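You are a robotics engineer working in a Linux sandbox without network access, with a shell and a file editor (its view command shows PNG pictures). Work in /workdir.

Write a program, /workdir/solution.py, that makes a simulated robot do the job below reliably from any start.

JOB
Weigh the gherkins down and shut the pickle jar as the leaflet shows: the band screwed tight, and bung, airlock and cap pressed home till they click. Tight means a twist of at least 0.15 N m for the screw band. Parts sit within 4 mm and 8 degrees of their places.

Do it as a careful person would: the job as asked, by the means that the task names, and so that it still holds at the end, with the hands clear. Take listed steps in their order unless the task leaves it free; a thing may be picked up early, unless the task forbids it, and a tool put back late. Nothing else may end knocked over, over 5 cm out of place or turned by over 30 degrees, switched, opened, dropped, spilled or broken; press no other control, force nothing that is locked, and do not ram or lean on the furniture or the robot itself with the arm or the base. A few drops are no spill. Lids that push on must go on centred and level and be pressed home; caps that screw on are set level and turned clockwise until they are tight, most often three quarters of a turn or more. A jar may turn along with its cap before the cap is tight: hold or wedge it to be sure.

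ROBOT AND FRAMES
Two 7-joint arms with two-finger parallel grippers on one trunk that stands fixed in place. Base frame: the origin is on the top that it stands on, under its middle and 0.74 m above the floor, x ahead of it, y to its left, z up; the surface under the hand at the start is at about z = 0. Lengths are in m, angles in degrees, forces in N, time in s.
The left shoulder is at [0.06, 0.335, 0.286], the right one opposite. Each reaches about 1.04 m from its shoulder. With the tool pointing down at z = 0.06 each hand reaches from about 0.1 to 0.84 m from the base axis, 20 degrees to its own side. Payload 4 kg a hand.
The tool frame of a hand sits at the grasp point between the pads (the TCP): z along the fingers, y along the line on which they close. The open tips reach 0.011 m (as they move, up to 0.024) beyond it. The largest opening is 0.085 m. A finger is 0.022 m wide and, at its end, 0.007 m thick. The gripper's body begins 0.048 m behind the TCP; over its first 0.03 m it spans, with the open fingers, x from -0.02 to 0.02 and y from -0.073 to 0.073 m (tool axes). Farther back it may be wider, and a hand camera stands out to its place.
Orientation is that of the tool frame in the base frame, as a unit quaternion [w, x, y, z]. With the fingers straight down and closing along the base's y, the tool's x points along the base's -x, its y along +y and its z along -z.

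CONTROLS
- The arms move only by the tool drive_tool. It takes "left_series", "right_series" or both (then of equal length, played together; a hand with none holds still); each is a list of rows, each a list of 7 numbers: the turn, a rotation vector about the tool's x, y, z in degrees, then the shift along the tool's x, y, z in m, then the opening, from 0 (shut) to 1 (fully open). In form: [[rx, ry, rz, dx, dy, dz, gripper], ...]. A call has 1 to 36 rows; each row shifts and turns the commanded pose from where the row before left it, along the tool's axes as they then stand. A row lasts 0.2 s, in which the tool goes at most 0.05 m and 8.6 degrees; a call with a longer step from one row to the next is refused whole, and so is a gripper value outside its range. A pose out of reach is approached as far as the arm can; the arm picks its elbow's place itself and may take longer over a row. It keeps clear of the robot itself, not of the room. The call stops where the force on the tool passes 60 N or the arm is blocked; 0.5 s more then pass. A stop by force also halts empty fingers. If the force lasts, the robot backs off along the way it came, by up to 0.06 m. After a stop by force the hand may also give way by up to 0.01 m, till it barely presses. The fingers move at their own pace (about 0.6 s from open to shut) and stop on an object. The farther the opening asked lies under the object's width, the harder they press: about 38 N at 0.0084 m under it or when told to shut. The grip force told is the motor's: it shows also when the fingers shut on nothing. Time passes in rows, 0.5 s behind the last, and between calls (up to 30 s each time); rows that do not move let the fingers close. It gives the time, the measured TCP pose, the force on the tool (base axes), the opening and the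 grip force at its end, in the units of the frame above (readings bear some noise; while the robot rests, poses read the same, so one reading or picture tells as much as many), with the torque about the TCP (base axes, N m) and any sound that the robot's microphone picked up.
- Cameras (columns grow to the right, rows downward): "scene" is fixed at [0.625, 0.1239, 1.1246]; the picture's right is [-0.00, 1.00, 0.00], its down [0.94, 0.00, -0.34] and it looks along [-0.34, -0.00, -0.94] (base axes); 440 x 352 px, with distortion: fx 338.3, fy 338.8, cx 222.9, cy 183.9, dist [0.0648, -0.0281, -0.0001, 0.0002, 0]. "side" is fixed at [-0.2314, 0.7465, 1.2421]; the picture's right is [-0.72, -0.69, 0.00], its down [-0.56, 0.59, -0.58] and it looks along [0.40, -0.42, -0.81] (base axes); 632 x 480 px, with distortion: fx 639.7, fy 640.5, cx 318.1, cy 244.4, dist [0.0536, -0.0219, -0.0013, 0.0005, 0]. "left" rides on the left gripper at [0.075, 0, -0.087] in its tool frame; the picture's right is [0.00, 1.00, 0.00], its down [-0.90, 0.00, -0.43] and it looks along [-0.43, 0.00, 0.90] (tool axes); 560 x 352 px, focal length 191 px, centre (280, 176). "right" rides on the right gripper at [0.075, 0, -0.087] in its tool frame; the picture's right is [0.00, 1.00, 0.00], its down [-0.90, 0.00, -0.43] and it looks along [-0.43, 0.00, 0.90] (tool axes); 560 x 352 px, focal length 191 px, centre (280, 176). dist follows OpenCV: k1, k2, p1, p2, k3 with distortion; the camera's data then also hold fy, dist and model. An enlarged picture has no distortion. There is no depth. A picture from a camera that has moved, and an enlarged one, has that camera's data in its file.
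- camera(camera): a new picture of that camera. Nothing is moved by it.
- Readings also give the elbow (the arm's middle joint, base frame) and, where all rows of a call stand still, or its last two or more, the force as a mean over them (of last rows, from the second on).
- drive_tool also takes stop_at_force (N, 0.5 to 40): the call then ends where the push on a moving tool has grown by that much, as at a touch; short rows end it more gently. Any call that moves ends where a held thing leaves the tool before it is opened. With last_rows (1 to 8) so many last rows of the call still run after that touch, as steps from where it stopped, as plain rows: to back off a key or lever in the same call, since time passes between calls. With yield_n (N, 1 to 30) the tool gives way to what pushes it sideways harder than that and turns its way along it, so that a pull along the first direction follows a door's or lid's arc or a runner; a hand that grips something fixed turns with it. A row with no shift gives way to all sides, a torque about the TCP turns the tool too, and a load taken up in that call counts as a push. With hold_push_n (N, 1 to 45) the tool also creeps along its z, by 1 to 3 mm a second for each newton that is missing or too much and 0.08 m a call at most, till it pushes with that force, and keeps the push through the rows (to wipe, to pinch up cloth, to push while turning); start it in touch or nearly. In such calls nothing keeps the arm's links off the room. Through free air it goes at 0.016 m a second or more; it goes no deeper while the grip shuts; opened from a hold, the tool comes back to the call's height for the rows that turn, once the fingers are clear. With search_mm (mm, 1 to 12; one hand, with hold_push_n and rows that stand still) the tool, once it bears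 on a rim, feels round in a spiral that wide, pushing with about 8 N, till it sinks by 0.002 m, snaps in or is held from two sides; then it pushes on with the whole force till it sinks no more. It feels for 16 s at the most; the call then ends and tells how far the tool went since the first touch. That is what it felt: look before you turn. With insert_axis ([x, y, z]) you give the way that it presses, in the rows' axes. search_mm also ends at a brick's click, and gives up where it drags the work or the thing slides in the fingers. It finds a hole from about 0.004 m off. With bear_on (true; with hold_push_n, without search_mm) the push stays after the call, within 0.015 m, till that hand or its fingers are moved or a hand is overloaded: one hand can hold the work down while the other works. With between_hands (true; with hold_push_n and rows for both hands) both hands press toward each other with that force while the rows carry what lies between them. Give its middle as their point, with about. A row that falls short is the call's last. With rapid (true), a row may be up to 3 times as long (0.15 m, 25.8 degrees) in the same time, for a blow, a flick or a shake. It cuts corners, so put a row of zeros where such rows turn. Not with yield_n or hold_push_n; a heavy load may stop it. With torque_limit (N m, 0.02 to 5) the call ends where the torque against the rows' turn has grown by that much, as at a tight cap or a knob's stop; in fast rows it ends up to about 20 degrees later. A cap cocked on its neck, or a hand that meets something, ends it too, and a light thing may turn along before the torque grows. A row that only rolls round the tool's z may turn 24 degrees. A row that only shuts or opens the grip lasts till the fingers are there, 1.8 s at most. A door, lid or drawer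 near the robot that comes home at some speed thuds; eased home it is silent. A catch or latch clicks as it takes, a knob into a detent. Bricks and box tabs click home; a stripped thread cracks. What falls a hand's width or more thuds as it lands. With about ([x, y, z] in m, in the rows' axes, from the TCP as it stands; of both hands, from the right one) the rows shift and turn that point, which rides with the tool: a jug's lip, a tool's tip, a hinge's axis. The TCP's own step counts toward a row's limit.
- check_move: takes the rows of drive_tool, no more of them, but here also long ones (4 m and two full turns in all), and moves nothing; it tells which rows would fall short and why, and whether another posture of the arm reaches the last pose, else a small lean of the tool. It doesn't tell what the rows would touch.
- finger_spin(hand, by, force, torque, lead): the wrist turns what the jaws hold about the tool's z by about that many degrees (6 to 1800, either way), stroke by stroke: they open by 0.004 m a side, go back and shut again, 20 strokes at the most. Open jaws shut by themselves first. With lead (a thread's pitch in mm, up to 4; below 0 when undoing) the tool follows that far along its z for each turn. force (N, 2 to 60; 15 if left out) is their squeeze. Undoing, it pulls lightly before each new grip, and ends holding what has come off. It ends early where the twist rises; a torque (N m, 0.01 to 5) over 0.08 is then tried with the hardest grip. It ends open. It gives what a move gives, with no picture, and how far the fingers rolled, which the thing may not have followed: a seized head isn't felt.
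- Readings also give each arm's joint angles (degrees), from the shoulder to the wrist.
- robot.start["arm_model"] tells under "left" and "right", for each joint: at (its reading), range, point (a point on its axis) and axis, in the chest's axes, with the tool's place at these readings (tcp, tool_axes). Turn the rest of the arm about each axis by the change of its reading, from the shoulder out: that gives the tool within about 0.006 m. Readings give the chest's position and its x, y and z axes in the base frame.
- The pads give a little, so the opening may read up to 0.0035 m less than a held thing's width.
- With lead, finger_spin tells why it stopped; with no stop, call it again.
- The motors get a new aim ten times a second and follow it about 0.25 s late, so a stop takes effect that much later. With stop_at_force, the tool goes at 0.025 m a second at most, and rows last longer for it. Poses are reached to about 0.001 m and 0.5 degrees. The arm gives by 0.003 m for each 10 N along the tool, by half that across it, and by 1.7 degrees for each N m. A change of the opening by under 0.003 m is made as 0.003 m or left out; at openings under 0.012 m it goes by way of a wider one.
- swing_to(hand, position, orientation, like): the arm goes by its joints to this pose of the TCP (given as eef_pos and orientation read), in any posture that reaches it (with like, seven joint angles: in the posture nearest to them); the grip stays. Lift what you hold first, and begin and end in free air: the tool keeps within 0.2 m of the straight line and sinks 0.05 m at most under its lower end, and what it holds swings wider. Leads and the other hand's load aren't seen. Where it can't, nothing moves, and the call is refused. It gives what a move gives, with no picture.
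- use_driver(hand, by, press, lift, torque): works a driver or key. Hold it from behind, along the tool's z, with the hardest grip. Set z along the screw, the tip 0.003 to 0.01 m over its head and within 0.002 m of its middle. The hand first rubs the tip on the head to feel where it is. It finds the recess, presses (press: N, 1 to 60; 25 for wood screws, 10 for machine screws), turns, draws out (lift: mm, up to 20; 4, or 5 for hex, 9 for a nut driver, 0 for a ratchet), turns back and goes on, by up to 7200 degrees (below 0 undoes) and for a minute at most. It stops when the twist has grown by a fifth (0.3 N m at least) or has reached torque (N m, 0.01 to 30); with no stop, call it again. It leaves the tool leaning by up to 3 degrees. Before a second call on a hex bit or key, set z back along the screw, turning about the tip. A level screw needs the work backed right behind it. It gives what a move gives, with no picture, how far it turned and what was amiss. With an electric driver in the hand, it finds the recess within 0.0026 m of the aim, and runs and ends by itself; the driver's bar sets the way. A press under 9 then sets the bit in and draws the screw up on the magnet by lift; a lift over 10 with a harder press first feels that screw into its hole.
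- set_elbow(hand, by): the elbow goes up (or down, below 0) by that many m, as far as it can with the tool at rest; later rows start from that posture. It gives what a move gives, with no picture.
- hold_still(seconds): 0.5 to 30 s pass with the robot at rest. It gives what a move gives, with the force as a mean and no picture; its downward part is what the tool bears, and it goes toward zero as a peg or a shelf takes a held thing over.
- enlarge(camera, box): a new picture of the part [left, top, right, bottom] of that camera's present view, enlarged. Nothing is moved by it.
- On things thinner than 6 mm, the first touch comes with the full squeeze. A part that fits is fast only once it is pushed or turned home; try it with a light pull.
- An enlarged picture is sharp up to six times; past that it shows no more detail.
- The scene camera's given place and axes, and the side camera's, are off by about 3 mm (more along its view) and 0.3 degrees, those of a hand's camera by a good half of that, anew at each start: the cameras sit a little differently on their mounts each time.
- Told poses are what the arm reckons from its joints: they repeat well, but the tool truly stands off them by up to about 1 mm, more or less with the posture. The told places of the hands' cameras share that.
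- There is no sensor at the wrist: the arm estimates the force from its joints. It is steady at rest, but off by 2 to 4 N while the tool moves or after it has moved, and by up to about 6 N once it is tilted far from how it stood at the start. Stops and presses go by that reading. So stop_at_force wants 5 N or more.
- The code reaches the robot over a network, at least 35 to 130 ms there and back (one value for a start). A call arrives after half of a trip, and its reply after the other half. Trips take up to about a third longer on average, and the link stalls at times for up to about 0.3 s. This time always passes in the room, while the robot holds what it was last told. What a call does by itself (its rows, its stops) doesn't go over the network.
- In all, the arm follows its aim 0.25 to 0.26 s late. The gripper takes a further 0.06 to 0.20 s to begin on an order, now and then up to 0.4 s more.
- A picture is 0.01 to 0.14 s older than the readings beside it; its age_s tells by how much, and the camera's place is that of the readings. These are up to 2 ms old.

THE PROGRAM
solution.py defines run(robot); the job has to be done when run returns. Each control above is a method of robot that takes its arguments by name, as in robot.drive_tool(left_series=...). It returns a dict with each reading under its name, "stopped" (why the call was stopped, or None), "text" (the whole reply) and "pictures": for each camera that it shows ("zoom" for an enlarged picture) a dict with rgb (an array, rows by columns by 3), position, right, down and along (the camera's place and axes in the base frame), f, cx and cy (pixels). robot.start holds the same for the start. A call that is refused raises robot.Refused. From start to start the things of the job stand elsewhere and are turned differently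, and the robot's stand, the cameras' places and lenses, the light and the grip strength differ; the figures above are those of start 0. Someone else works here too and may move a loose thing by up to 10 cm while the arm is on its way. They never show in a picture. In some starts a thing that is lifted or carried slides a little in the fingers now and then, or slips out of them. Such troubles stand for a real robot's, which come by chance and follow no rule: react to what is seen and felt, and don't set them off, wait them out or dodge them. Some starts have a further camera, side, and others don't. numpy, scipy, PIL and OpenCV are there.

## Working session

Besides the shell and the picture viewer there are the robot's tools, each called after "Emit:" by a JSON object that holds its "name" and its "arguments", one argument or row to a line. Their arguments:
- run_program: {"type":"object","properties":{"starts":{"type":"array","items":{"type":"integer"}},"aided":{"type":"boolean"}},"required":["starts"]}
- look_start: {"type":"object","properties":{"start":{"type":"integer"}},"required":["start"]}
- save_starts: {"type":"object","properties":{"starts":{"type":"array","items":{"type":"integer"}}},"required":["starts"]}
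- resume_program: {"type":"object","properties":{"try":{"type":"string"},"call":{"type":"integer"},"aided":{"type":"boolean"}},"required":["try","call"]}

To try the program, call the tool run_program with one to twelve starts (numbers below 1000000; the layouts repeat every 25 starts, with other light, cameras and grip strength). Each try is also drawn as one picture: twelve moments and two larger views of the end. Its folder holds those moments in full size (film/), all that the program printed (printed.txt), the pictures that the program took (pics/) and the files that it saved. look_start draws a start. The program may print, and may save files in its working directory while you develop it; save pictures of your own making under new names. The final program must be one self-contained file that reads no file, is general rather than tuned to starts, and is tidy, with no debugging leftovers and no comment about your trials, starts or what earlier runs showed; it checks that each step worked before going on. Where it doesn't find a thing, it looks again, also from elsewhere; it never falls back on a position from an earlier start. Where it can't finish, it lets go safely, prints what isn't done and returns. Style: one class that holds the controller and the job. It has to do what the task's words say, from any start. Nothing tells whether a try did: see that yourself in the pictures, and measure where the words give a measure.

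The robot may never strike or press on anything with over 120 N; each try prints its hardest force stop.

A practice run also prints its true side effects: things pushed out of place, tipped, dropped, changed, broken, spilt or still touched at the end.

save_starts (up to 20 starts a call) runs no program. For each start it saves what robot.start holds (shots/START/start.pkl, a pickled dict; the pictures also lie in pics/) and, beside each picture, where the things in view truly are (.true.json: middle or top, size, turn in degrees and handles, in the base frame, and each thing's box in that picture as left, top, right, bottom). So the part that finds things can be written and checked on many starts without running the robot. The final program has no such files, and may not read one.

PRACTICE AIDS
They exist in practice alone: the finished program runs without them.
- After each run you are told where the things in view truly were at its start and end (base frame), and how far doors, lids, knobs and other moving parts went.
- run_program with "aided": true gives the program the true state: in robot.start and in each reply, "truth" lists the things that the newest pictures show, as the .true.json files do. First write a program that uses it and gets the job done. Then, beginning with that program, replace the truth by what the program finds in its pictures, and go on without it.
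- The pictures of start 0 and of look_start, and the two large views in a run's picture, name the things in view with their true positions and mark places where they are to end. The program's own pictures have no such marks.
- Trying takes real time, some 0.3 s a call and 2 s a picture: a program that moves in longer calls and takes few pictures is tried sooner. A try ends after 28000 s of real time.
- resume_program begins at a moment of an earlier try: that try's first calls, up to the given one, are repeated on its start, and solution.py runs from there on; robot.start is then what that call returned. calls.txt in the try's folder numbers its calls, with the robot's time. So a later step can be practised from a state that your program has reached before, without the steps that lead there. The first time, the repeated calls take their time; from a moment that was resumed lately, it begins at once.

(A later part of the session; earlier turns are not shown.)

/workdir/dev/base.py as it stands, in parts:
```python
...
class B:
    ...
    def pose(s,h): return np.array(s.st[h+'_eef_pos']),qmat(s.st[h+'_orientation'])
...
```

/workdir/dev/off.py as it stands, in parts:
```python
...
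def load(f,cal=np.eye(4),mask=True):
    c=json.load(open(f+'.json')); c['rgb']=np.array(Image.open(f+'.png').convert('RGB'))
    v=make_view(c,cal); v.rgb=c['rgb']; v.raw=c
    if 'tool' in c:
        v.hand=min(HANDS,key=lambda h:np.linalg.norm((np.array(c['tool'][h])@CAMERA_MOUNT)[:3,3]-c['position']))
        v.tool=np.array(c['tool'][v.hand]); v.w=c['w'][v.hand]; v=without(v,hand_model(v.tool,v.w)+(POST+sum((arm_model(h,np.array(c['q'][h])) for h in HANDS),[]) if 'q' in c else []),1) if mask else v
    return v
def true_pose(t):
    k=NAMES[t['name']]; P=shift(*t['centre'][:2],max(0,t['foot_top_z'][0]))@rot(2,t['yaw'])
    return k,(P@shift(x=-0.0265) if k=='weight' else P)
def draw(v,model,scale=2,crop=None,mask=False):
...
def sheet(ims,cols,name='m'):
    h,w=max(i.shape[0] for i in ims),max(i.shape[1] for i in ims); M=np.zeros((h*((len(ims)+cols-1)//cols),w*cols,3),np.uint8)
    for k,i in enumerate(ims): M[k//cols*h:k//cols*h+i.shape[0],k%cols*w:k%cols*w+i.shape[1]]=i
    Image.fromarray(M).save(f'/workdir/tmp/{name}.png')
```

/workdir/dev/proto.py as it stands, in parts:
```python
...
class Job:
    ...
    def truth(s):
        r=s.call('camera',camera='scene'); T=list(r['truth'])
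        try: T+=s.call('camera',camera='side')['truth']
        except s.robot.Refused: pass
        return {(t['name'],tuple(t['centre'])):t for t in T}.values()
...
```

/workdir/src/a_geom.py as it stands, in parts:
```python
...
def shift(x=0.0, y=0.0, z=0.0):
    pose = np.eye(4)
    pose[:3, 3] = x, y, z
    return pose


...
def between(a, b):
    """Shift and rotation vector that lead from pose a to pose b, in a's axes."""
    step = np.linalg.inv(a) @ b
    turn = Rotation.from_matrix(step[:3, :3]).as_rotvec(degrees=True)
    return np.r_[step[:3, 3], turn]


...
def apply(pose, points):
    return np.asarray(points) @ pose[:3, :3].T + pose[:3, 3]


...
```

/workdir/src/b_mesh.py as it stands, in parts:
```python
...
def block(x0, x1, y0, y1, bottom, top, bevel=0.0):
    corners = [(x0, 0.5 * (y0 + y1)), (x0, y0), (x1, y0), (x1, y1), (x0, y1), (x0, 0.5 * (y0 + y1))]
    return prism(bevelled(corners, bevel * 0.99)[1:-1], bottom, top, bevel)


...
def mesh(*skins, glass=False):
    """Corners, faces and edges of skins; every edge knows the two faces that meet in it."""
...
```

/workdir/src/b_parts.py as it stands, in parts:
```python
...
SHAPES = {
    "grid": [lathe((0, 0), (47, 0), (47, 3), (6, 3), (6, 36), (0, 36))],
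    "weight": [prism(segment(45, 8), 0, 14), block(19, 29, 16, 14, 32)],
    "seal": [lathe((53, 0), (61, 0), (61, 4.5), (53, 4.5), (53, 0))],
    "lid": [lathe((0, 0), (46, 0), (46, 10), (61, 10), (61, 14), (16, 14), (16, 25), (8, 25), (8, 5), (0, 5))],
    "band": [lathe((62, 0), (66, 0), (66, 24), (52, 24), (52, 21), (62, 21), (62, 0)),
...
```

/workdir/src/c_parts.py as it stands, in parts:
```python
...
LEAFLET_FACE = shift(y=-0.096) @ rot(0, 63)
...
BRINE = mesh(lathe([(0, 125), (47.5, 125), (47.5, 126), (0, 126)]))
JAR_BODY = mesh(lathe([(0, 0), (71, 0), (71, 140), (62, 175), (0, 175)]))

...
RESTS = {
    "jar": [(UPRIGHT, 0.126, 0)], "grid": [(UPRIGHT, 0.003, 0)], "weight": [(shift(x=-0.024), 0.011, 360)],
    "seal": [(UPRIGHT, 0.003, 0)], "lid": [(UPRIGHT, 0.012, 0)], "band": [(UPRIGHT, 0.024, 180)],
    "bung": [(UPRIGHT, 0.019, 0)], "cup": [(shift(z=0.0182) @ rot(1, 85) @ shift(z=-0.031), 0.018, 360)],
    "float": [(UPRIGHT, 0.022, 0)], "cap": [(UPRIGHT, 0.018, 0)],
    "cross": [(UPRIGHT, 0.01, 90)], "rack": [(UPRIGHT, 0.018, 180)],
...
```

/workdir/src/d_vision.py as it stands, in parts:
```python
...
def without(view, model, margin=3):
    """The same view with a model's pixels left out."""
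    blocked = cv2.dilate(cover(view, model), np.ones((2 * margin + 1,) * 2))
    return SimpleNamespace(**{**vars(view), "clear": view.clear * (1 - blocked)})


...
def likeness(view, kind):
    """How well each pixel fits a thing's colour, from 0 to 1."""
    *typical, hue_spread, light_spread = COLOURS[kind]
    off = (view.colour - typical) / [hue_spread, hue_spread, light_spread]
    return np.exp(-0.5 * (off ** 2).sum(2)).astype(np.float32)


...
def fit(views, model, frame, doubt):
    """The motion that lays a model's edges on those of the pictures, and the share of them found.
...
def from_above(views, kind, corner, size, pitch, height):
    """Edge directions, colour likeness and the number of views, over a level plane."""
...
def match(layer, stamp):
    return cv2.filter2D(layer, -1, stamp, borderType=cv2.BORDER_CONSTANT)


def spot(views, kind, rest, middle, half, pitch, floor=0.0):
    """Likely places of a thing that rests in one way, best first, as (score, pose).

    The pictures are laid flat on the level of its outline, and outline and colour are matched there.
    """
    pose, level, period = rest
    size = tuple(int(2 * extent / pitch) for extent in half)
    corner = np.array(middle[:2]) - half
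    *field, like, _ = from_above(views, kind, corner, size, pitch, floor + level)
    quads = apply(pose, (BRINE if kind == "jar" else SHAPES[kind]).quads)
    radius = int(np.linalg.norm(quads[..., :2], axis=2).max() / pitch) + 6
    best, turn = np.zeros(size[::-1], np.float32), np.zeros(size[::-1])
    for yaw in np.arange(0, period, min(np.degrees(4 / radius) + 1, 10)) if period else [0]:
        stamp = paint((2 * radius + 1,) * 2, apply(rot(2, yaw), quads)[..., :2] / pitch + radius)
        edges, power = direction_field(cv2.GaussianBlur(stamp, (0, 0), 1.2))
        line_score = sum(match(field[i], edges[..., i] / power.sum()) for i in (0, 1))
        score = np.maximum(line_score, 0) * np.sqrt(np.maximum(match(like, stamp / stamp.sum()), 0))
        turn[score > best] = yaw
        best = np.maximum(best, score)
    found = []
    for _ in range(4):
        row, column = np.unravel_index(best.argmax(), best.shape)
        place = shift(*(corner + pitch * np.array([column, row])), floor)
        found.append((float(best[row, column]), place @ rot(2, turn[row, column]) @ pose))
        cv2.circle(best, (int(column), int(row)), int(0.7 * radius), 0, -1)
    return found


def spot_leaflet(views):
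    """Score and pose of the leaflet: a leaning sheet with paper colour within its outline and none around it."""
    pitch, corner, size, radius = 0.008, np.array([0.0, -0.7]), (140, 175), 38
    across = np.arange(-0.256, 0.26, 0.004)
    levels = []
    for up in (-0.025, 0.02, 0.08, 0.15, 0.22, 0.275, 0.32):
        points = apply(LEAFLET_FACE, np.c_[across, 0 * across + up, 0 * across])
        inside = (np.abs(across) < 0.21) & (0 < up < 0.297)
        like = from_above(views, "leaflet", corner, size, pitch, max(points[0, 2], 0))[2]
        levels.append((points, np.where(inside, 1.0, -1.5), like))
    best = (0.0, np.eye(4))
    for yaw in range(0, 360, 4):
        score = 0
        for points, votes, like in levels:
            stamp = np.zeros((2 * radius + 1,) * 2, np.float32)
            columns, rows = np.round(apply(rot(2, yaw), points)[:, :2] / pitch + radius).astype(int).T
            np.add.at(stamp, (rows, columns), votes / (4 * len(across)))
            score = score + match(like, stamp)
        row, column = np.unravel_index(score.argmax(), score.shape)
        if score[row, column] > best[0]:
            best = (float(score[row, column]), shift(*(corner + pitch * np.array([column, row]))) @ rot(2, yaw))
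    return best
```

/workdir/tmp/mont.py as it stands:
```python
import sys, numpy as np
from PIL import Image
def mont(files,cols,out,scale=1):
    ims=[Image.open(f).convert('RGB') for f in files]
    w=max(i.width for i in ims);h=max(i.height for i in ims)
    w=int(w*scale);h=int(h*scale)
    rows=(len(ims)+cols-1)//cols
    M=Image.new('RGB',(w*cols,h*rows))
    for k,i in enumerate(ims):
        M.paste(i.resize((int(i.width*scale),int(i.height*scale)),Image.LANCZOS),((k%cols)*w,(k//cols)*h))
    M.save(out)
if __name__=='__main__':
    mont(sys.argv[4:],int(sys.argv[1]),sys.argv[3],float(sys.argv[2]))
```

View /workdir/tmp/m.png

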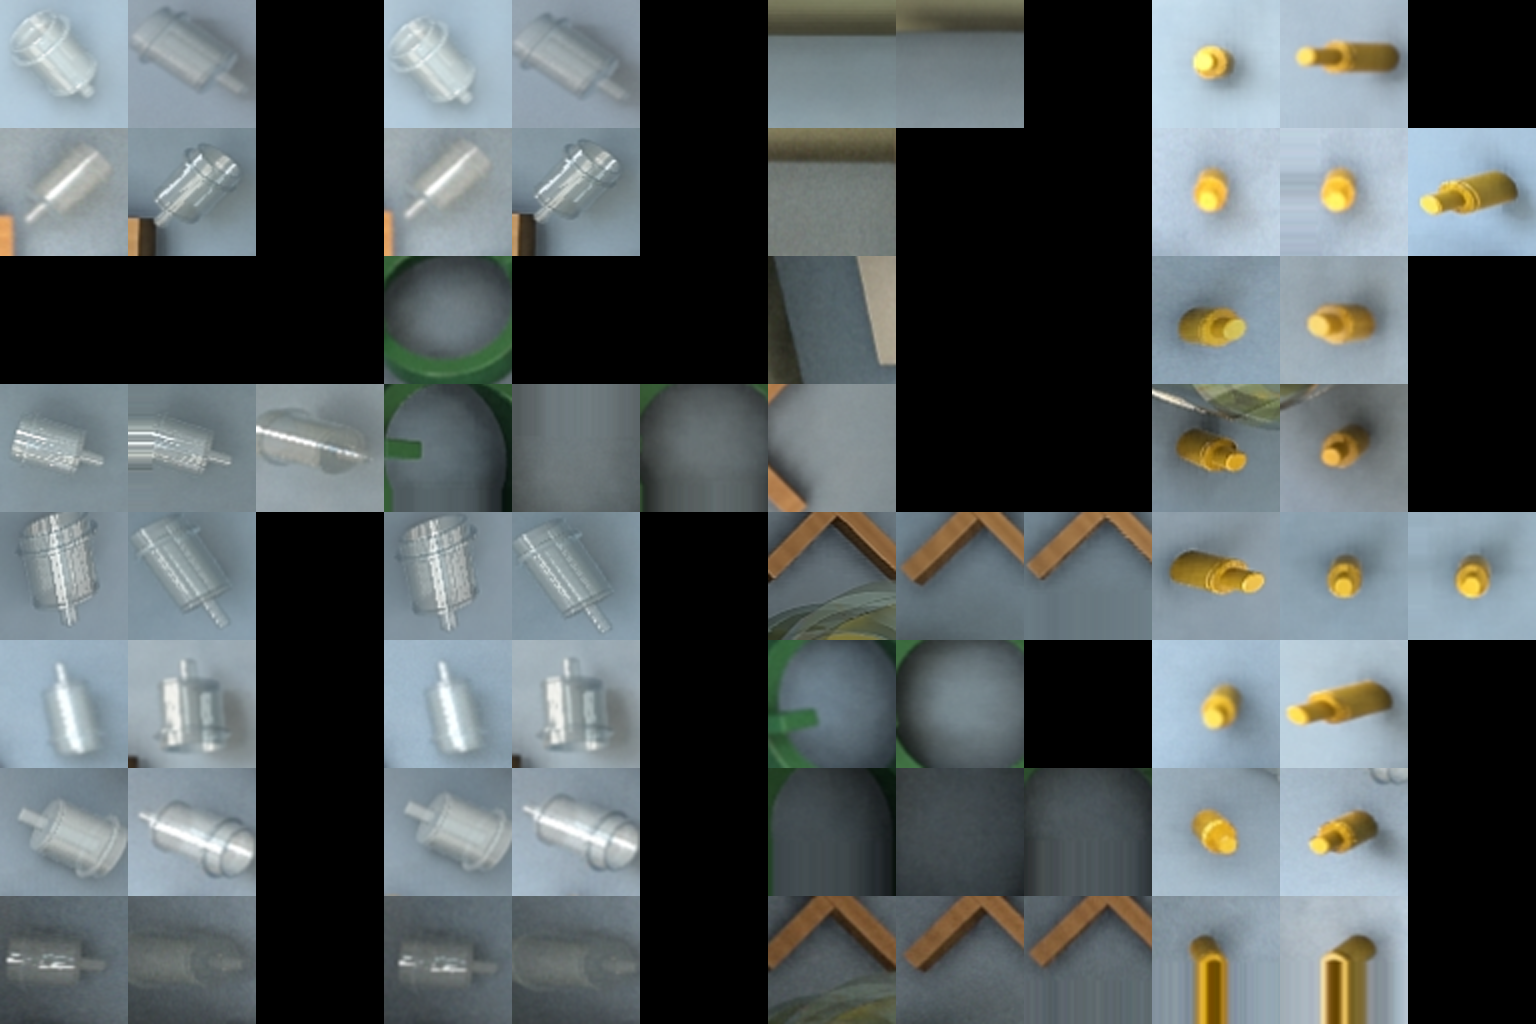

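```bash
cd /workdir; python3 - <<'E'
p='src/d_vision.py'; s=open(p).read()
s=s.replace('''    """How well each pixel fits a thing's colour, from 0 to 1."""
''','''    """How well each pixel fits a thing's colour, from 0 to 1. The clear cup only greys the table round about."""
    if kind == "cup":
        warmth = np.clip(128 + 200 * (view.colour[..., 0] - view.colour[..., 1]), 0, 255).astype(np.uint8)
        window = 2 * int(min(0.06 * view.lens[0, 0] / view.pose[2, 3], 120)) + 1
        greying = (warmth.astype(np.float32) - cv2.medianBlur(warmth, window)) / 200
        return np.clip(np.minimum(greying / 0.08, (0.4 - greying) / 0.1), 0, 1)
''')
s=s.replace("for yaw in range(0, 360, 4):","for yaw in range(0, 360, 3):")
open(p,'w').write(s)
E
cat > tmp/t2.py <<'E'
exec(open('/workdir/dev/off.py').read())
ims=[]
for d in sorted(glob.glob('runs/020_start*')):
    T=[true_pose(t) for t in json.load(open(d+'/truth.json'))]
    V=[load(f[:-5]) for f in sorted(glob.glob(d+'/sv_*.json'))]
    s,L=spot_leaflet(V)
    M=[(JAR_BODY if k=='jar' else SHAPES[k],P) for k,P in T if k not in('cup','leaflet')]+[(SHAPES['leaflet'],L)]
    V=[without(v,M) for v in V]
    F=spot(V,'cup',RESTS['cup'][0],(0.5,0),(0.55,0.62),0.002)
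    c=[P for k,P in T if k=='cup'][0][:3,3]
    print(d,c[:2],[(round(s,2),P[:2,3]) for s,P in F])
    a=from_above(V,'cup',np.array([-0.05,-0.62]),(367,413),0.003,0.018)[2]; a=np.dstack([a*255]*3).astype(np.uint8); cv2.circle(a,tuple(((c[:2]-[-0.05,-0.62])/0.003).astype(int).tolist()),20,(255,0,0)); ims.append(a)
sheet(ims,4)
E
python3 tmp/t2.py
```

```text
runs/020_start1 [0.19 0.07] [(0.33, array([0.83, 0.22])), (0.28, array([0.18, 0.05])), (0.21, array([0.7 , 0.18])), (0.17, array([0.83, 0.56]))]
runs/020_start2 [0.47 0.03] [(0.35, array([0.46, 0.05])), (0.27, array([ 0.67, -0.15])), (0.21, array([0.83, 0.35])), (0.15, array([0.84, 0.56]))]
runs/020_start4 [0.03 0.11] [(0.32, array([0.41, 0.41])), (0.27, array([0.12, 0.53])), (0.19, array([0.98, 0.53])), (0.19, array([ 0.38, -0.44]))]
runs/020_start5 [0.5  0.26] [(0.27, array([0.78, 0.22])), (0.23, array([0.48, 0.24])), (0.18, array([0.78, 0.56])), (0.15, array([0.65, 0.16]))]
runs/020_start6 [ 0.28 -0.02] [(0.4, array([ 0.25, -0.03])), (0.21, array([0.12, 0.54])), (0.18, array([ 0.39, -0.45])), (0.18, array([ 0.92, -0.44]))]
runs/020_start7 [0.49 0.16] [(0.31, array([0.52, 0.16])), (0.25, array([ 0.72, -0.16])), (0.2, array([0.83, 0.32])), (0.19, array([0.82, 0.56]))]
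runs/020_start8 [0.22 0.06] [(0.44, array([0.23, 0.09])), (0.19, array([0.84, 0.21])), (0.18, array([ 0.19, -0.  ])), (0.14, array([0.69, 0.18]))]
runs/020_start9 [0.16 0.31] [(0.31, array([0.16, 0.28])), (0.19, array([0.13, 0.54])), (0.19, array([0.2 , 0.54])), (0.19, array([ 0.93, -0.44]))]
```

View /workdir/tmp/m.png

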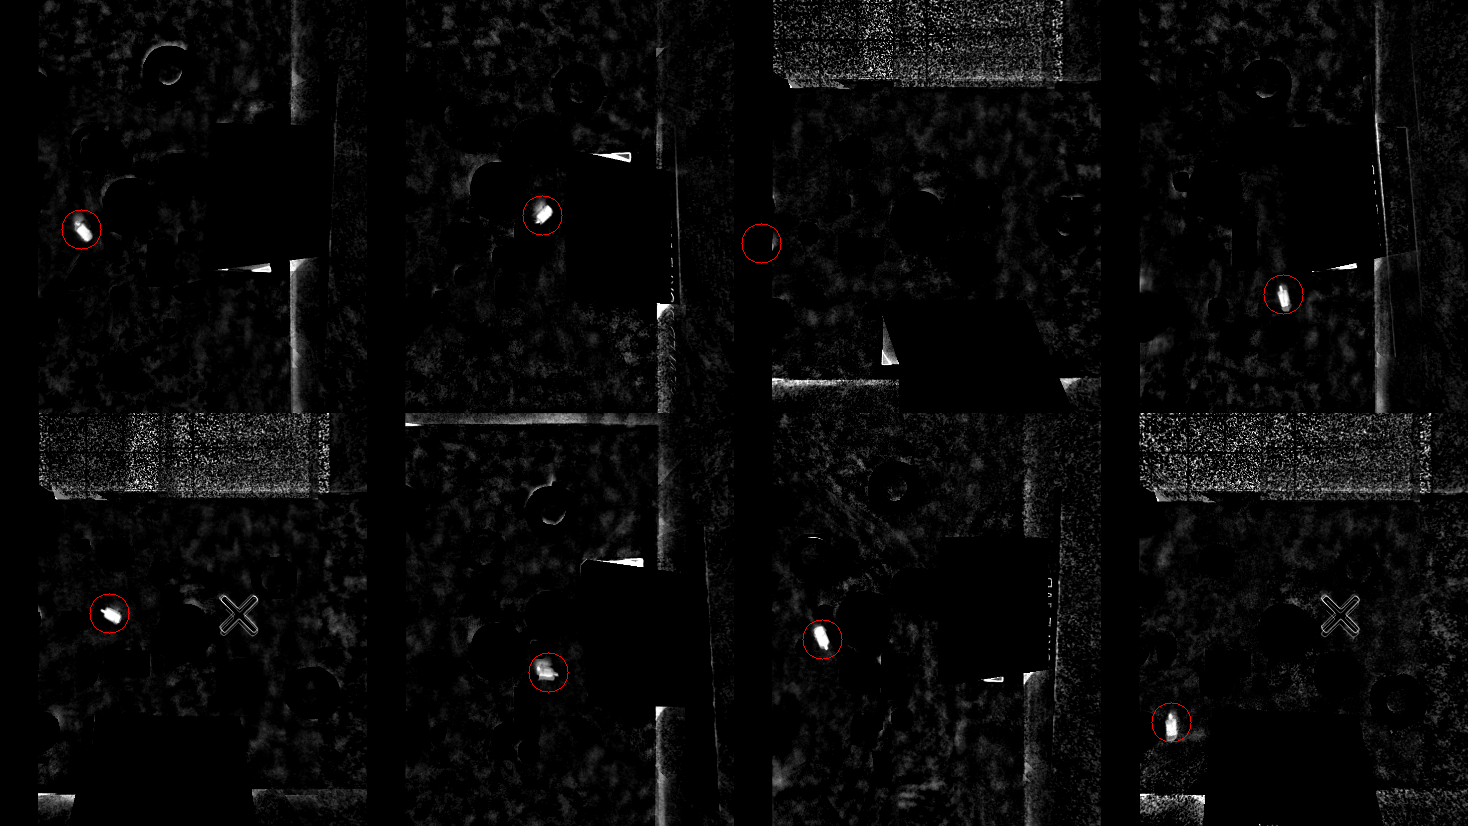

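```bash
cd /workdir; python3 - <<'E'
p='src/d_vision.py'; s=open(p).read()
s=s.replace('''        score = np.maximum(line_score, 0) * np.sqrt(np.maximum(match(like, stamp / stamp.sum()), 0))
''','''        around = cv2.dilate(stamp, np.ones((11, 11))) - cv2.dilate(stamp, np.ones((5, 5)))
        fill_score = match(like, stamp / stamp.sum() - 0.7 * around / around.sum())
        score = np.maximum(line_score, 0) * np.sqrt(np.maximum(fill_score, 0))
''')
open(p,'w').write(s)
p='src/c_parts.py'; s=open(p).read()
s=s.replace('''JAR_BODY = ''','''LEAFLET_BODY = mesh(apply(LEAFLET_FACE, block(-218, 218, -8, 305, -1, 6)), block(-218, 218, 30, 105, 0, 260),
                    block(-218, 218, -96, 105, 0, 1))
JAR_BODY = ''')
open(p,'w').write(s)
E
cat > tmp/t3.py <<'E'
exec(open('/workdir/dev/off.py').read())
import sys
ims=[]
for name in sys.argv[1:]:
  k=name.rstrip('12'); out=[]
  for d in sorted(glob.glob('runs/020_start*')):
    if not os.path.exists(d+f'/near_{name}.png'): continue
    T=[P for kk,P in map(true_pose,json.load(open(d+'/truth.json'))) if kk==k]
    v=load(d+f'/near_{name}'); P=T[int(name[-1])-1 if k=='weight' else 0]; t0=time.time()
    if k=='cup':
        P=spot([v],k,RESTS[k][0],P[:2,3],(0.06,0.06),0.001)[0][1]
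    mid=apply(P,SHAPES[k].corners.mean(0)); fr=shift(*mid[:2],0)
    M,su=fit([v],[(SHAPES[k],P)],fr,(5,5,2,*((4,4) if k=='seal' else (0.3,0.3)),8 if RESTS[k][0][2] else 0))
    e=between(fr,M@fr)*[1e3,1e3,1e3,1,1,1]; out.append(f"{su:.2f}[{e[0]:.1f} {e[1]:.1f} {e[2]:.1f}]")
    if len(ims)%4 or len(out)==1: ims.append(draw(v,[(SHAPES[k],M@P)],scale=1.25,crop=(390,390)))
  print(name,round(time.time()-t0,2),*out)
sheet(ims,4)
E
python3 tmp/t3.py jar grid weight1
```

```text
jar 0.05 0.66[0.8 -1.3 0.7] 0.07[1.2 3.3 -0.0] 0.68[11.8 -6.9 1.5] 0.55[0.5 0.6 0.2] 0.70[-2.2 0.1 2.9] 0.74[-0.6 1.6 -1.1] 0.67[0.4 2.7 1.6]
grid 0.02 0.89[-1.2 1.1 1.4] 0.88[0.7 -1.0 2.3] 0.87[-0.5 -0.4 2.2] 0.92[1.8 -2.2 0.4] 0.92[1.5 -0.9 2.7] 0.88[0.4 1.2 2.5] 0.86[-2.2 1.4 1.8]
weight1 0.04 0.56[-0.6 -1.0 -1.5] 0.60[-2.6 -1.6 -1.5] 0.57[0.5 1.8 0.3] 0.62[-3.5 1.8 0.7] 0.64[-0.3 -1.7 2.2] 0.72[-1.2 0.4 0.8] 0.62[0.5 -1.2 2.0]
```

View /workdir/tmp/m.png

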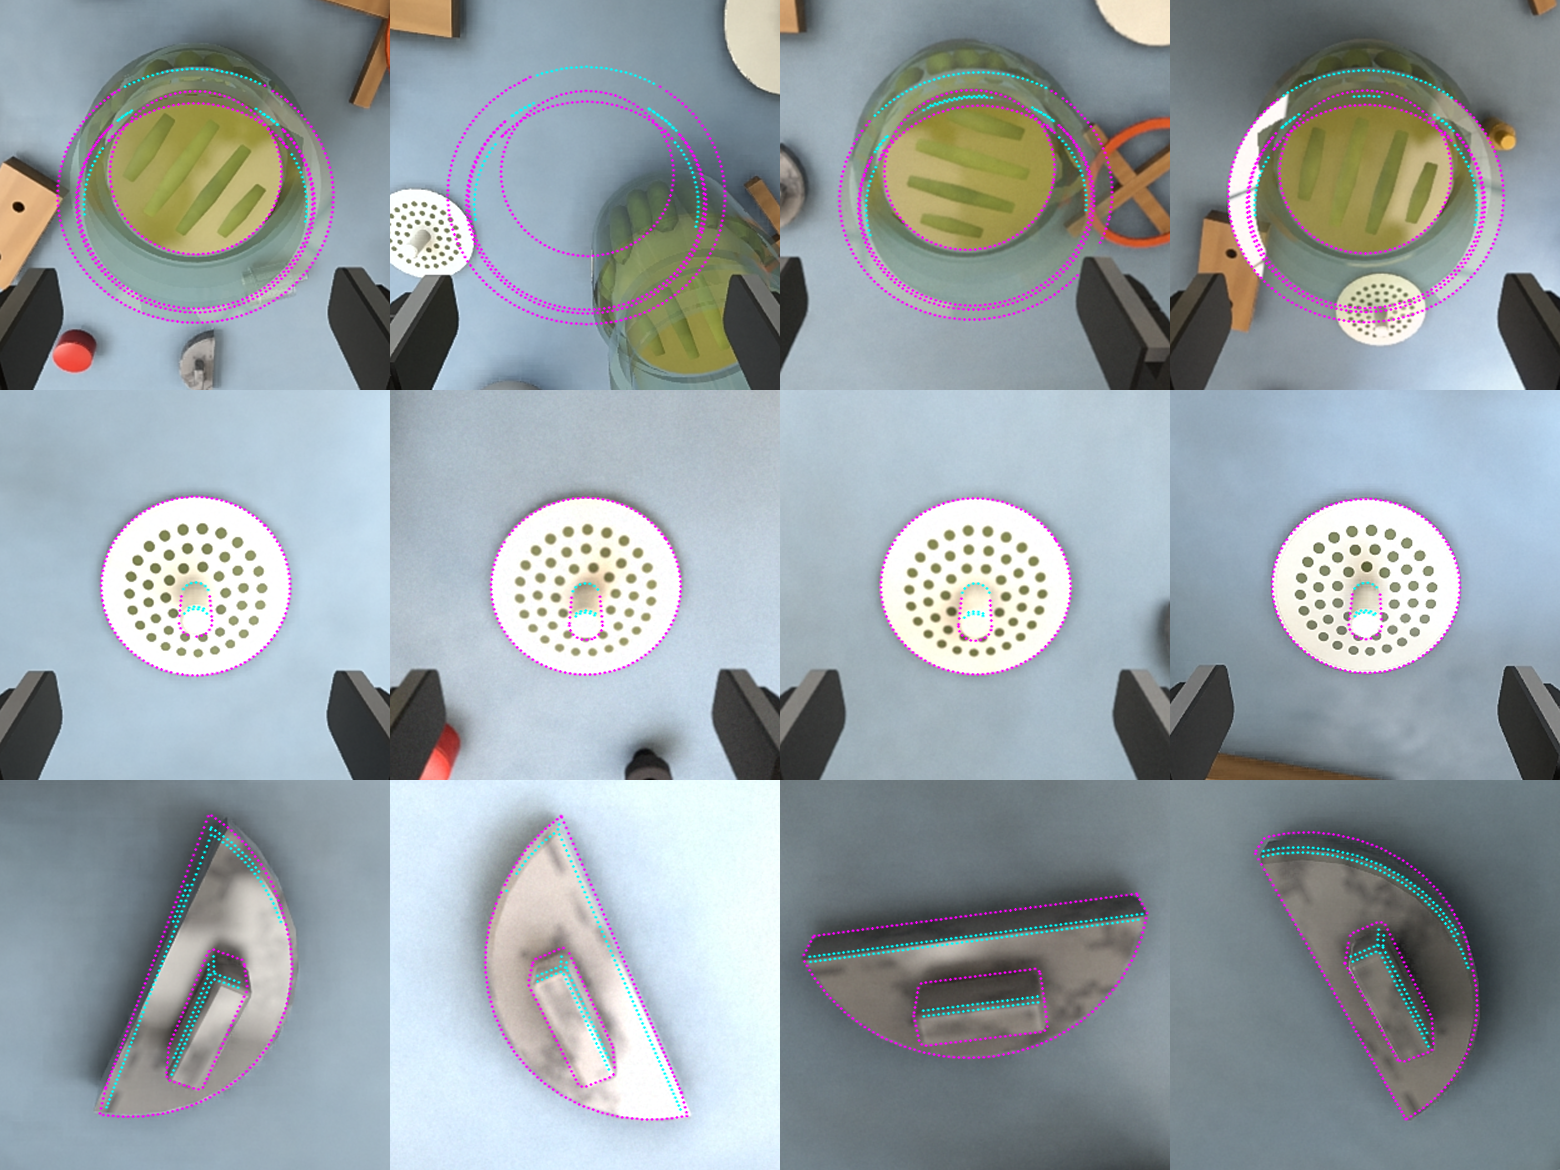

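```bash
cd /workdir; python3 tmp/t3.py seal lid band bung; cp tmp/m.png tmp/m1.png; python3 tmp/t3.py cup float cap
```

```text
seal 0.03 0.94[0.4 -0.4 7.0] 0.92[0.3 -6.0 6.4] 0.96[-1.2 1.6 0.8] 1.00[1.9 1.3 -0.2] 0.97[-1.8 0.3 -0.8] 0.88[-0.7 0.2 7.3] 0.98[-0.1 -0.8 0.4]
lid 0.03 0.93[-0.9 -2.4 -0.2] 0.92[-1.8 2.1 0.4] 0.93[-3.9 0.8 -3.4] 0.92[0.9 0.9 -0.2] 0.94[-1.7 0.7 1.9] 0.91[-0.6 0.8 1.8] 0.91[-0.3 2.4 1.2]
band 0.05 0.81[0.3 0.4 -0.3] 0.78[-0.7 1.6 -1.3] 0.19[4.4 -1.5 -0.5] 0.79[1.4 1.3 -0.6] 0.95[0.6 1.5 2.8] 0.40[-0.3 7.3 0.6] 0.90[-1.2 2.8 0.8]
bung 0.02 0.88[-0.3 -0.5 -1.3] 0.88[-0.4 0.2 -1.7] 0.87[0.5 1.0 -0.4] 0.85[0.1 0.4 -1.0] 0.86[0.4 -2.2 2.1] 0.84[0.6 1.2 -1.1] 0.87[-1.8 -1.3 0.2]
cup 0.28 0.32[3.1 3.2 -1.1] 0.25[-3.6 -4.1 0.1] 0.65[-1.1 3.9 1.1] 0.45[3.0 1.8 -0.4] 0.43[1.3 -2.6 0.6] 0.47[-1.1 0.2 -0.7] 0.22[1.4 0.9 0.4]
float 0.02 0.91[0.6 1.0 -1.1] 0.90[-0.6 -0.2 -1.6] 0.88[2.0 0.5 -2.3] 0.94[2.0 -2.1 -0.5] 0.92[1.5 1.1 0.5] 0.89[-0.8 0.3 -0.5] 0.87[0.5 -0.9 -0.2]
cap 0.02 0.87[0.0 -0.5 -3.0] 0.87[0.1 1.3 -2.3] 0.89[1.7 4.0 -5.6] 0.87[1.5 0.6 -2.8] 0.88[0.6 1.4 -1.6] 0.87[-0.3 -0.3 -1.1] 0.89[-0.8 -0.7 -1.7]
```

View /workdir/tmp/m1.png

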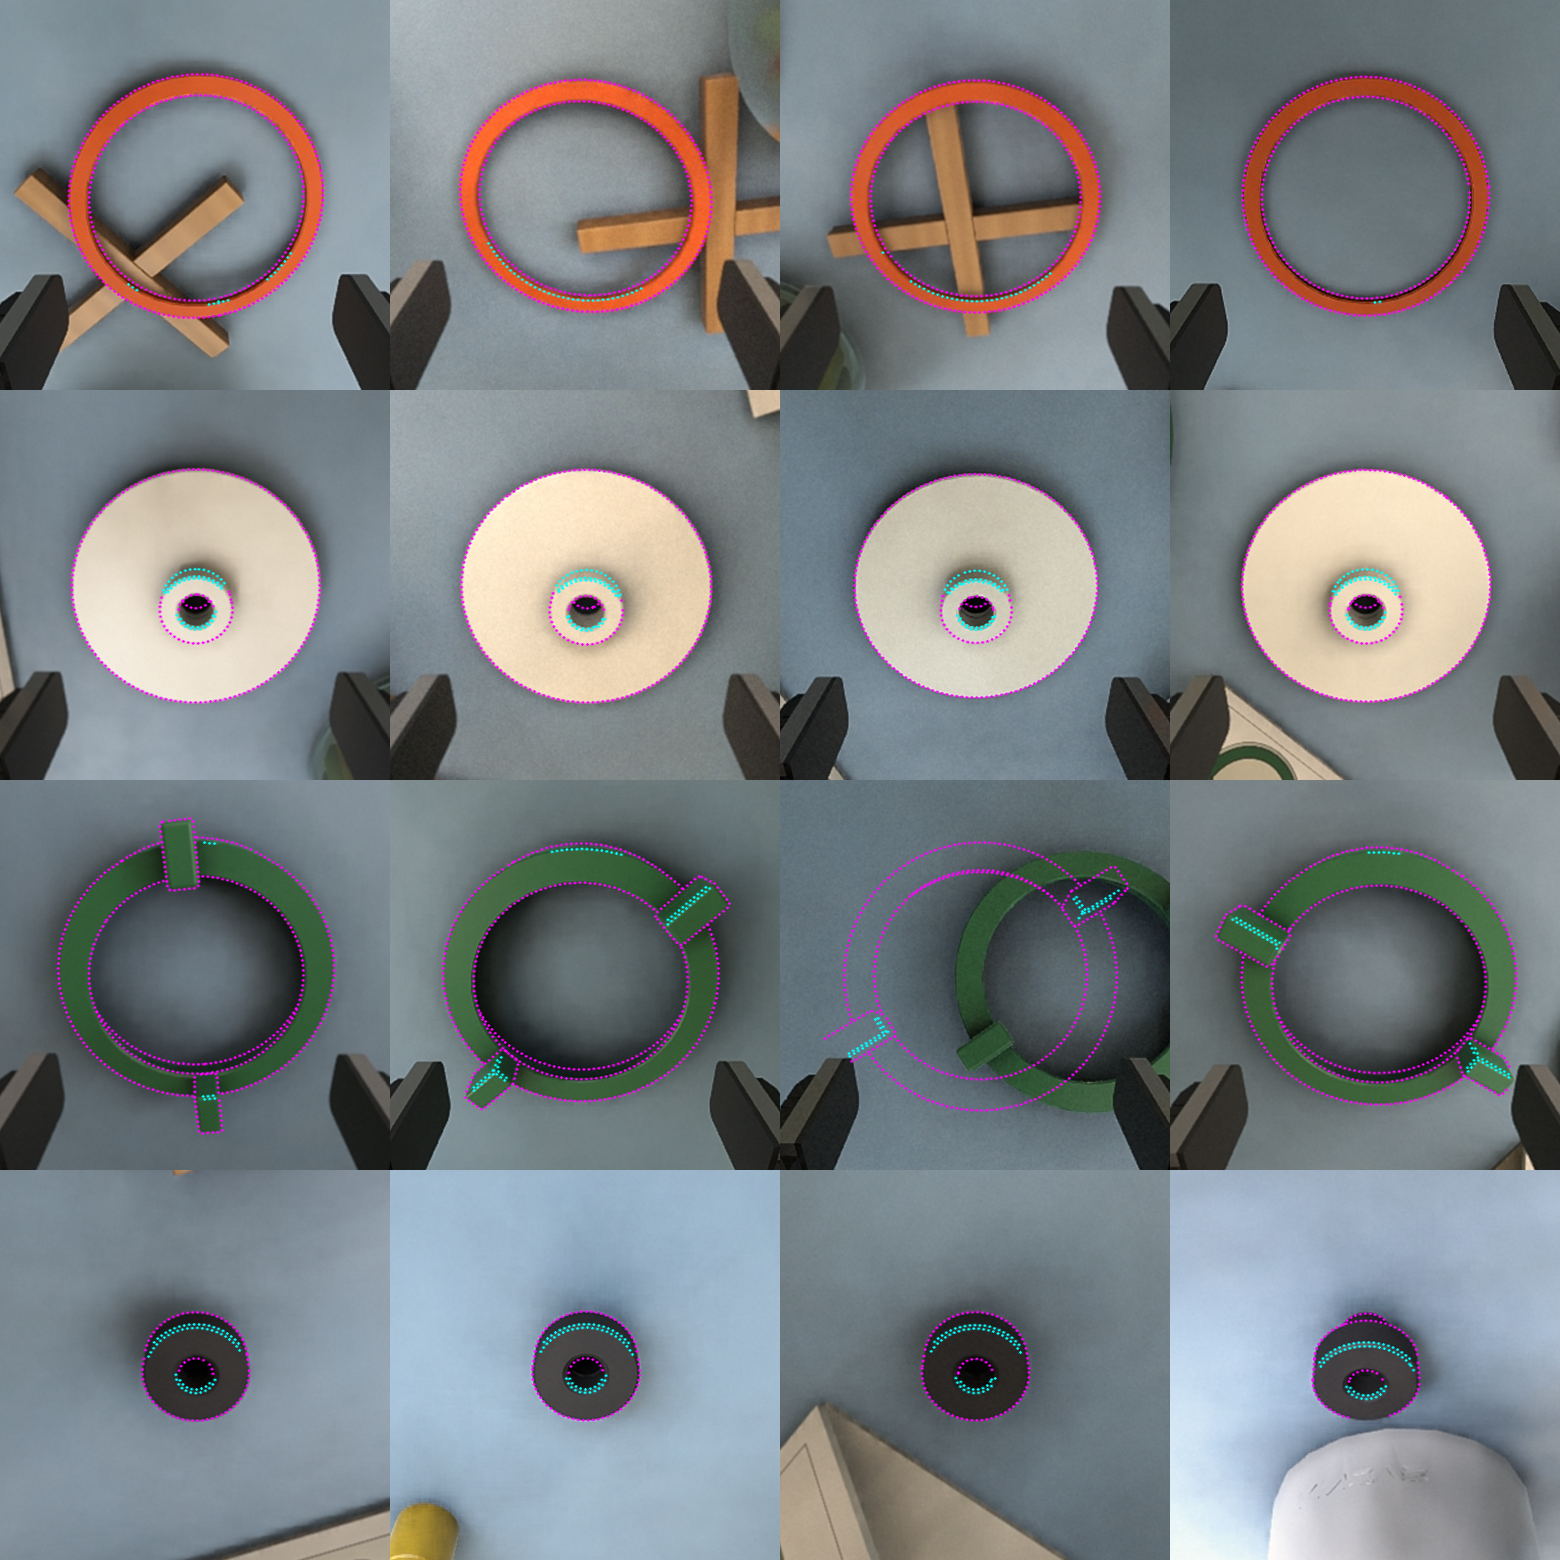

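View /workdir/tmp/m.png

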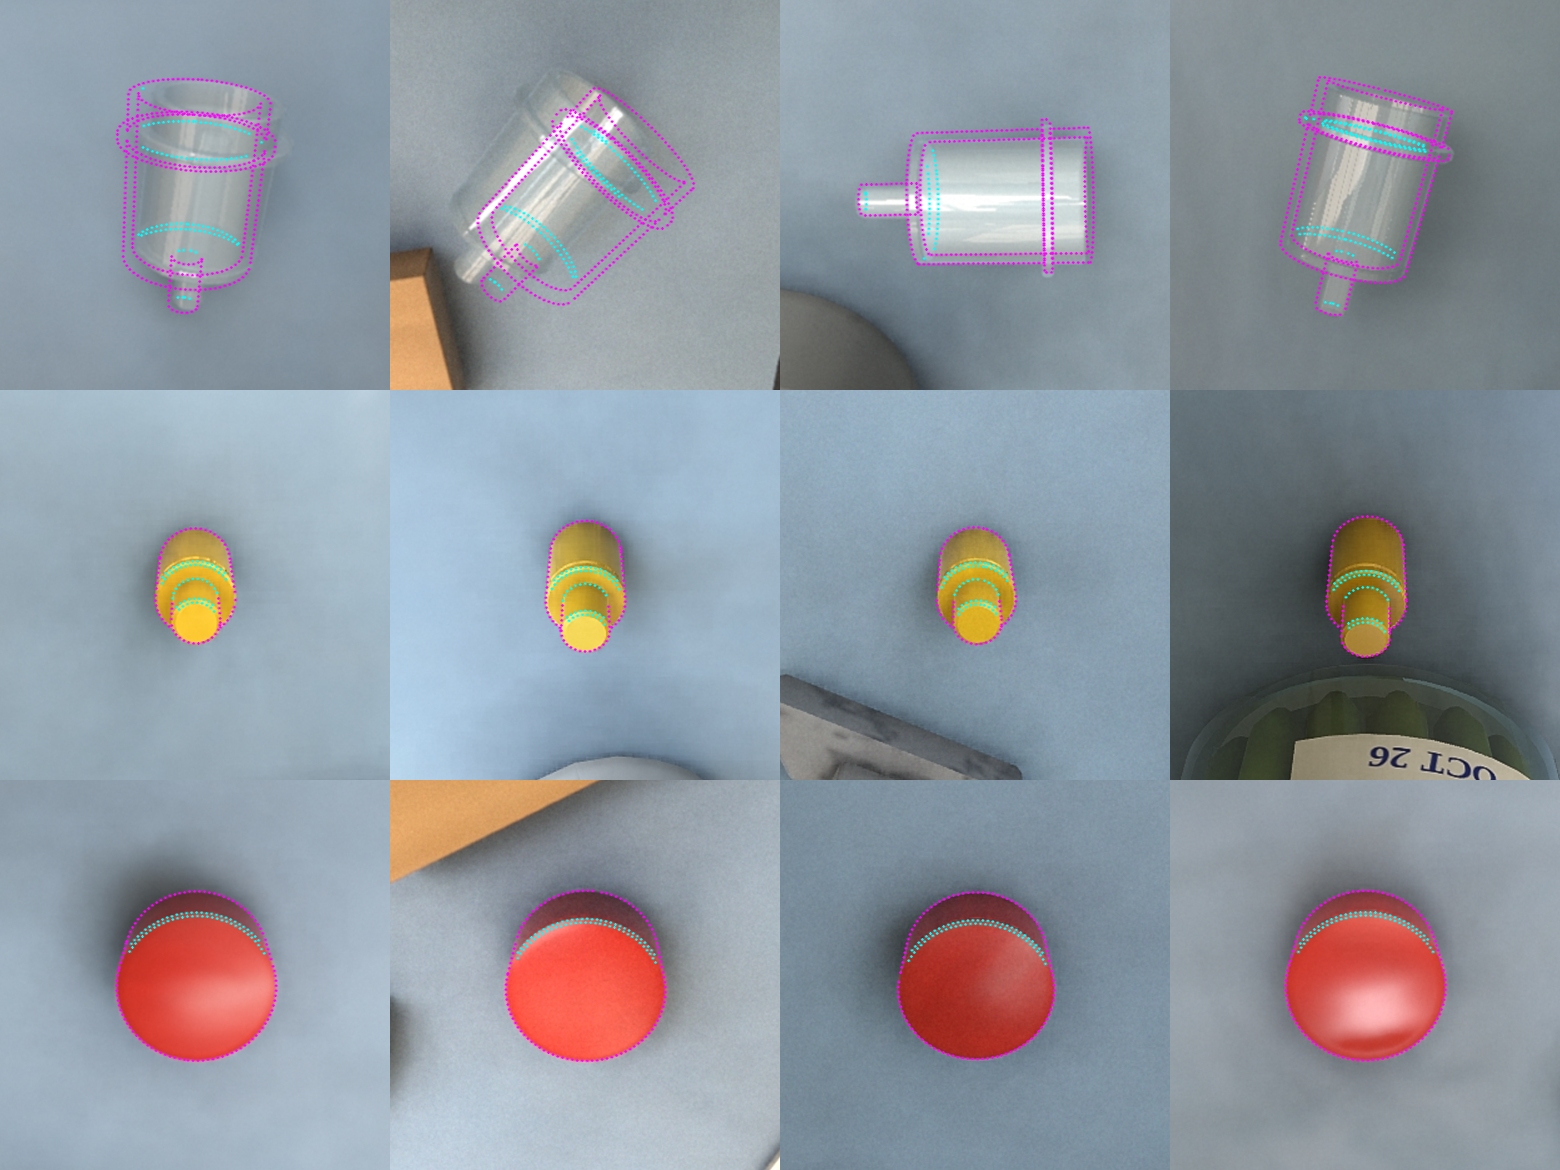

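```bash
cd /workdir; cat > tmp/t4.py <<'E'
exec(open('/workdir/dev/off.py').read())
ims=[];b=[]
for f in sorted(glob.glob('runs/020_start*/near_cup.png')):
    v=load(f[:-4]); c=lambda a:a[56:296,160:400]
    w=cv2.GaussianBlur(v.colour[...,0]-v.colour[...,1],(0,0),1); w=c(w); w=np.clip(60+(w-np.median(w))*900,0,255).astype(np.uint8)
    r=c(v.rgb).astype(float); r=np.clip(100+(r-np.median(r,axis=(0,1)))*4,0,255).astype(np.uint8)
    ims.append(np.dstack([w]*3)); b.append(r)
sheet(ims+b,len(ims))
E
python3 tmp/t4.py; ls runs/01[1-9]*/*.png | grep -v film | tr '\n' ' '
```

```text
runs/011_start0/band_a.png runs/011_start0/band_h.png runs/011_start0/band_s1.png runs/011_start0/band_s2.png runs/011_start0/band_s3.png runs/012_start0/band_s3.png runs/013_start0/bung_a.png runs/013_start0/bung_e.png runs/013_start0/bung_h.png runs/013_start0/bung_s1.png runs/013_start0/bung_s2.png runs/013_start0/bung_s3.png runs/016_start0/b_s1.png runs/016_start0/cup_a.png runs/016_start0/cup_h.png runs/016_start0/cup_h0.png runs/016_start0/cup_s1.png runs/017_start0/cup_e.png runs/017_start0/cup_s2.png runs/017_start0/cup_s3.png runs/017_start0/cup_s4.png runs/018_start0/cap_a.png runs/018_start0/cap_e.png runs/018_start0/cap_h.png runs/018_start0/cap_s1.png runs/018_start0/cap_s2.png runs/018_start0/cap_s3.png runs/018_start0/cap_s4.png runs/018_start0/cup_s2.png runs/018_start0/cup_s3.png runs/018_start0/float_a.png runs/018_start0/float_e.png runs/018_start0/float_h.png runs/018_start0/float_s1.png runs/018_start0/float_s2.png runs/018_start0/float_s3.png runs/019_start0/fi_left0.png runs/019_start0/fi_left1.png runs/019_start0/fi_right0.png runs/019_start0/fi_right1.png runs/019_start0/sv_left00.png runs/019_start0/sv_left01.png runs/019_start0/sv_left10.png runs/019_start0/sv_left11.png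 runs/019_start0/sv_left20.png runs/019_start0/sv_left21.png runs/019_start0/sv_right00.png runs/019_start0/sv_right01.png runs/019_start0/sv_right10.png runs/019_start0/sv_right11.png runs/019_start0/sv_right20.png runs/019_start0/sv_right21.png runs/019_start3/fi_left0.png runs/019_start3/fi_left1.png runs/019_start3/fi_right0.png runs/019_start3/fi_right1.png runs/019_start3/sv_left00.png runs/019_start3/sv_left01.png runs/019_start3/sv_left10.png runs/019_start3/sv_left11.png runs/019_start3/sv_left20.png runs/019_start3/sv_left21.png runs/019_start3/sv_right00.png runs/019_start3/sv_right01.png runs/019_start3/sv_right10.png runs/019_start3/sv_right11.png runs/019_start3/sv_right20.png runs/019_start3/sv_right21.png 
```

View /workdir/tmp/m.png

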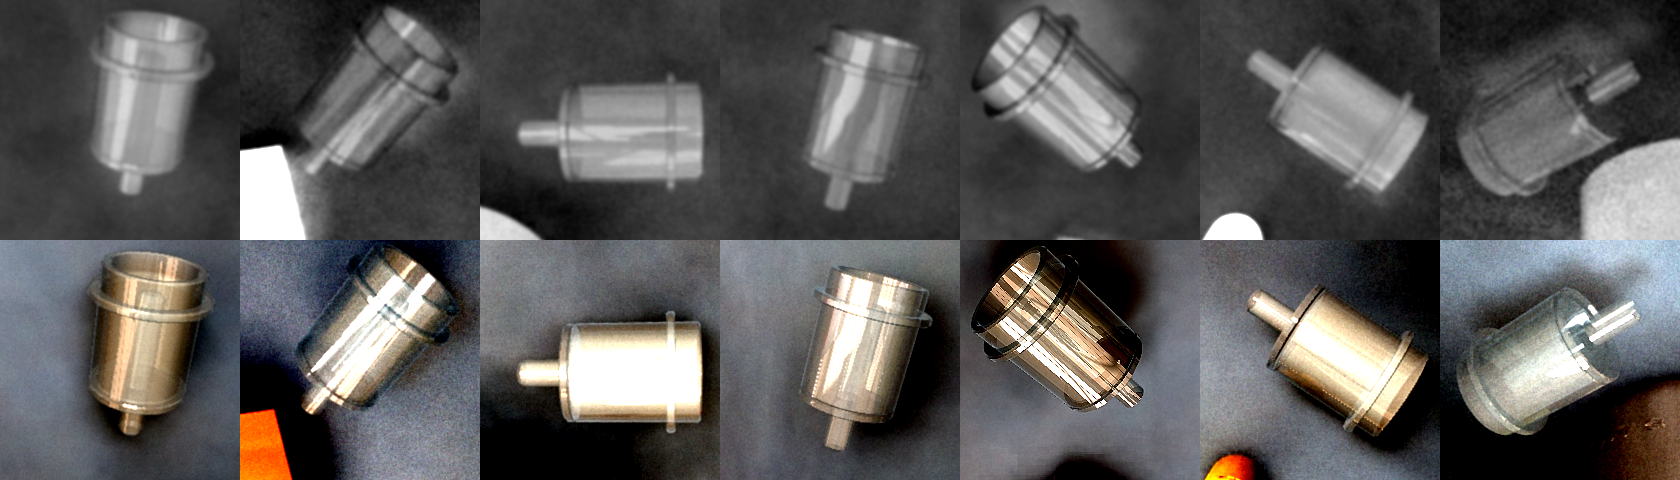

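```bash
cd /workdir; ls runs/00[5-9]*/*.png runs/010*/*.png | grep -v film | tr '\n' ' '; python3 tmp/mont.py 4 0.7 tmp/m.png runs/016_start0/cup_h0.png runs/016_start0/cup_h.png runs/017_start0/cup_e.png runs/018_start0/float_h.png runs/018_start0/cap_h.png runs/013_start0/bung_h.png runs/011_start0/band_h.png $(ls runs/009*/*_h.png runs/007*/*_h.png| head -4) runs/020_start1/pads_left.png
```

```text
runs/005_start0/airlock_cap_0.png runs/005_start0/airlock_cap_1.png runs/005_start0/airlock_cup_0.png runs/005_start0/airlock_cup_1.png runs/005_start0/airlock_cup_2.png runs/005_start0/airlock_float_0.png runs/005_start0/airlock_float_1.png runs/005_start0/airlock_holder_0.png runs/005_start0/jar_lid_0.png runs/005_start0/jar_lid_1.png runs/005_start0/marble_weight_0.png runs/005_start0/marble_weight_1.png runs/005_start0/marble_weight_2.png runs/005_start0/pickle_jar_0.png runs/005_start0/pickle_jar_1.png runs/005_start0/pressing_grid_0.png runs/005_start0/pressing_grid_1.png runs/005_start0/rubber_bung_0.png runs/005_start0/rubber_bung_1.png runs/005_start0/rubber_seal_0.png runs/005_start0/rubber_seal_1.png runs/005_start0/screw_band_0.png runs/005_start0/screw_band_1.png runs/007_start0/j0.png runs/007_start0/j1.png runs/007_start0/j2.png runs/007_start0/j3.png runs/007_start0/j4.png runs/007_start0/j5.png runs/007_start0/j6.png runs/007_start0/j7.png runs/007_start0/j8.png runs/009_start0/grid_a.png runs/009_start0/grid_e.png runs/009_start0/grid_h.png runs/009_start0/grid_s1.png runs/009_start0/grid_s2.png runs/009_start0/grid_s3.png runs/009_start0/lid_a.png runs/009_start0/lid_e.png runs/009_start0/lid_h.png runs/009_start0/lid_s1.png runs/009_start0/lid_s2.png runs/009_start0/lid_s3.png runs/009_start0/seal_a.png runs/009_start0/seal_e.png runs/009_start0/seal_h.png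 runs/009_start0/seal_s1.png runs/009_start0/seal_s2.png runs/009_start0/seal_s3.png runs/009_start0/weight1_a.png runs/009_start0/weight1_e.png runs/009_start0/weight1_h.png runs/009_start0/weight1_s1.png runs/009_start0/weight1_s2.png runs/009_start0/weight1_s3.png runs/009_start0/weight2_a.png runs/009_start0/weight2_e.png runs/009_start0/weight2_h.png runs/009_start0/weight2_s1.png runs/009_start0/weight2_s2.png runs/009_start0/weight2_s3.png ls: cannot access 'runs/007*/*_h.png': No such file or directory
```

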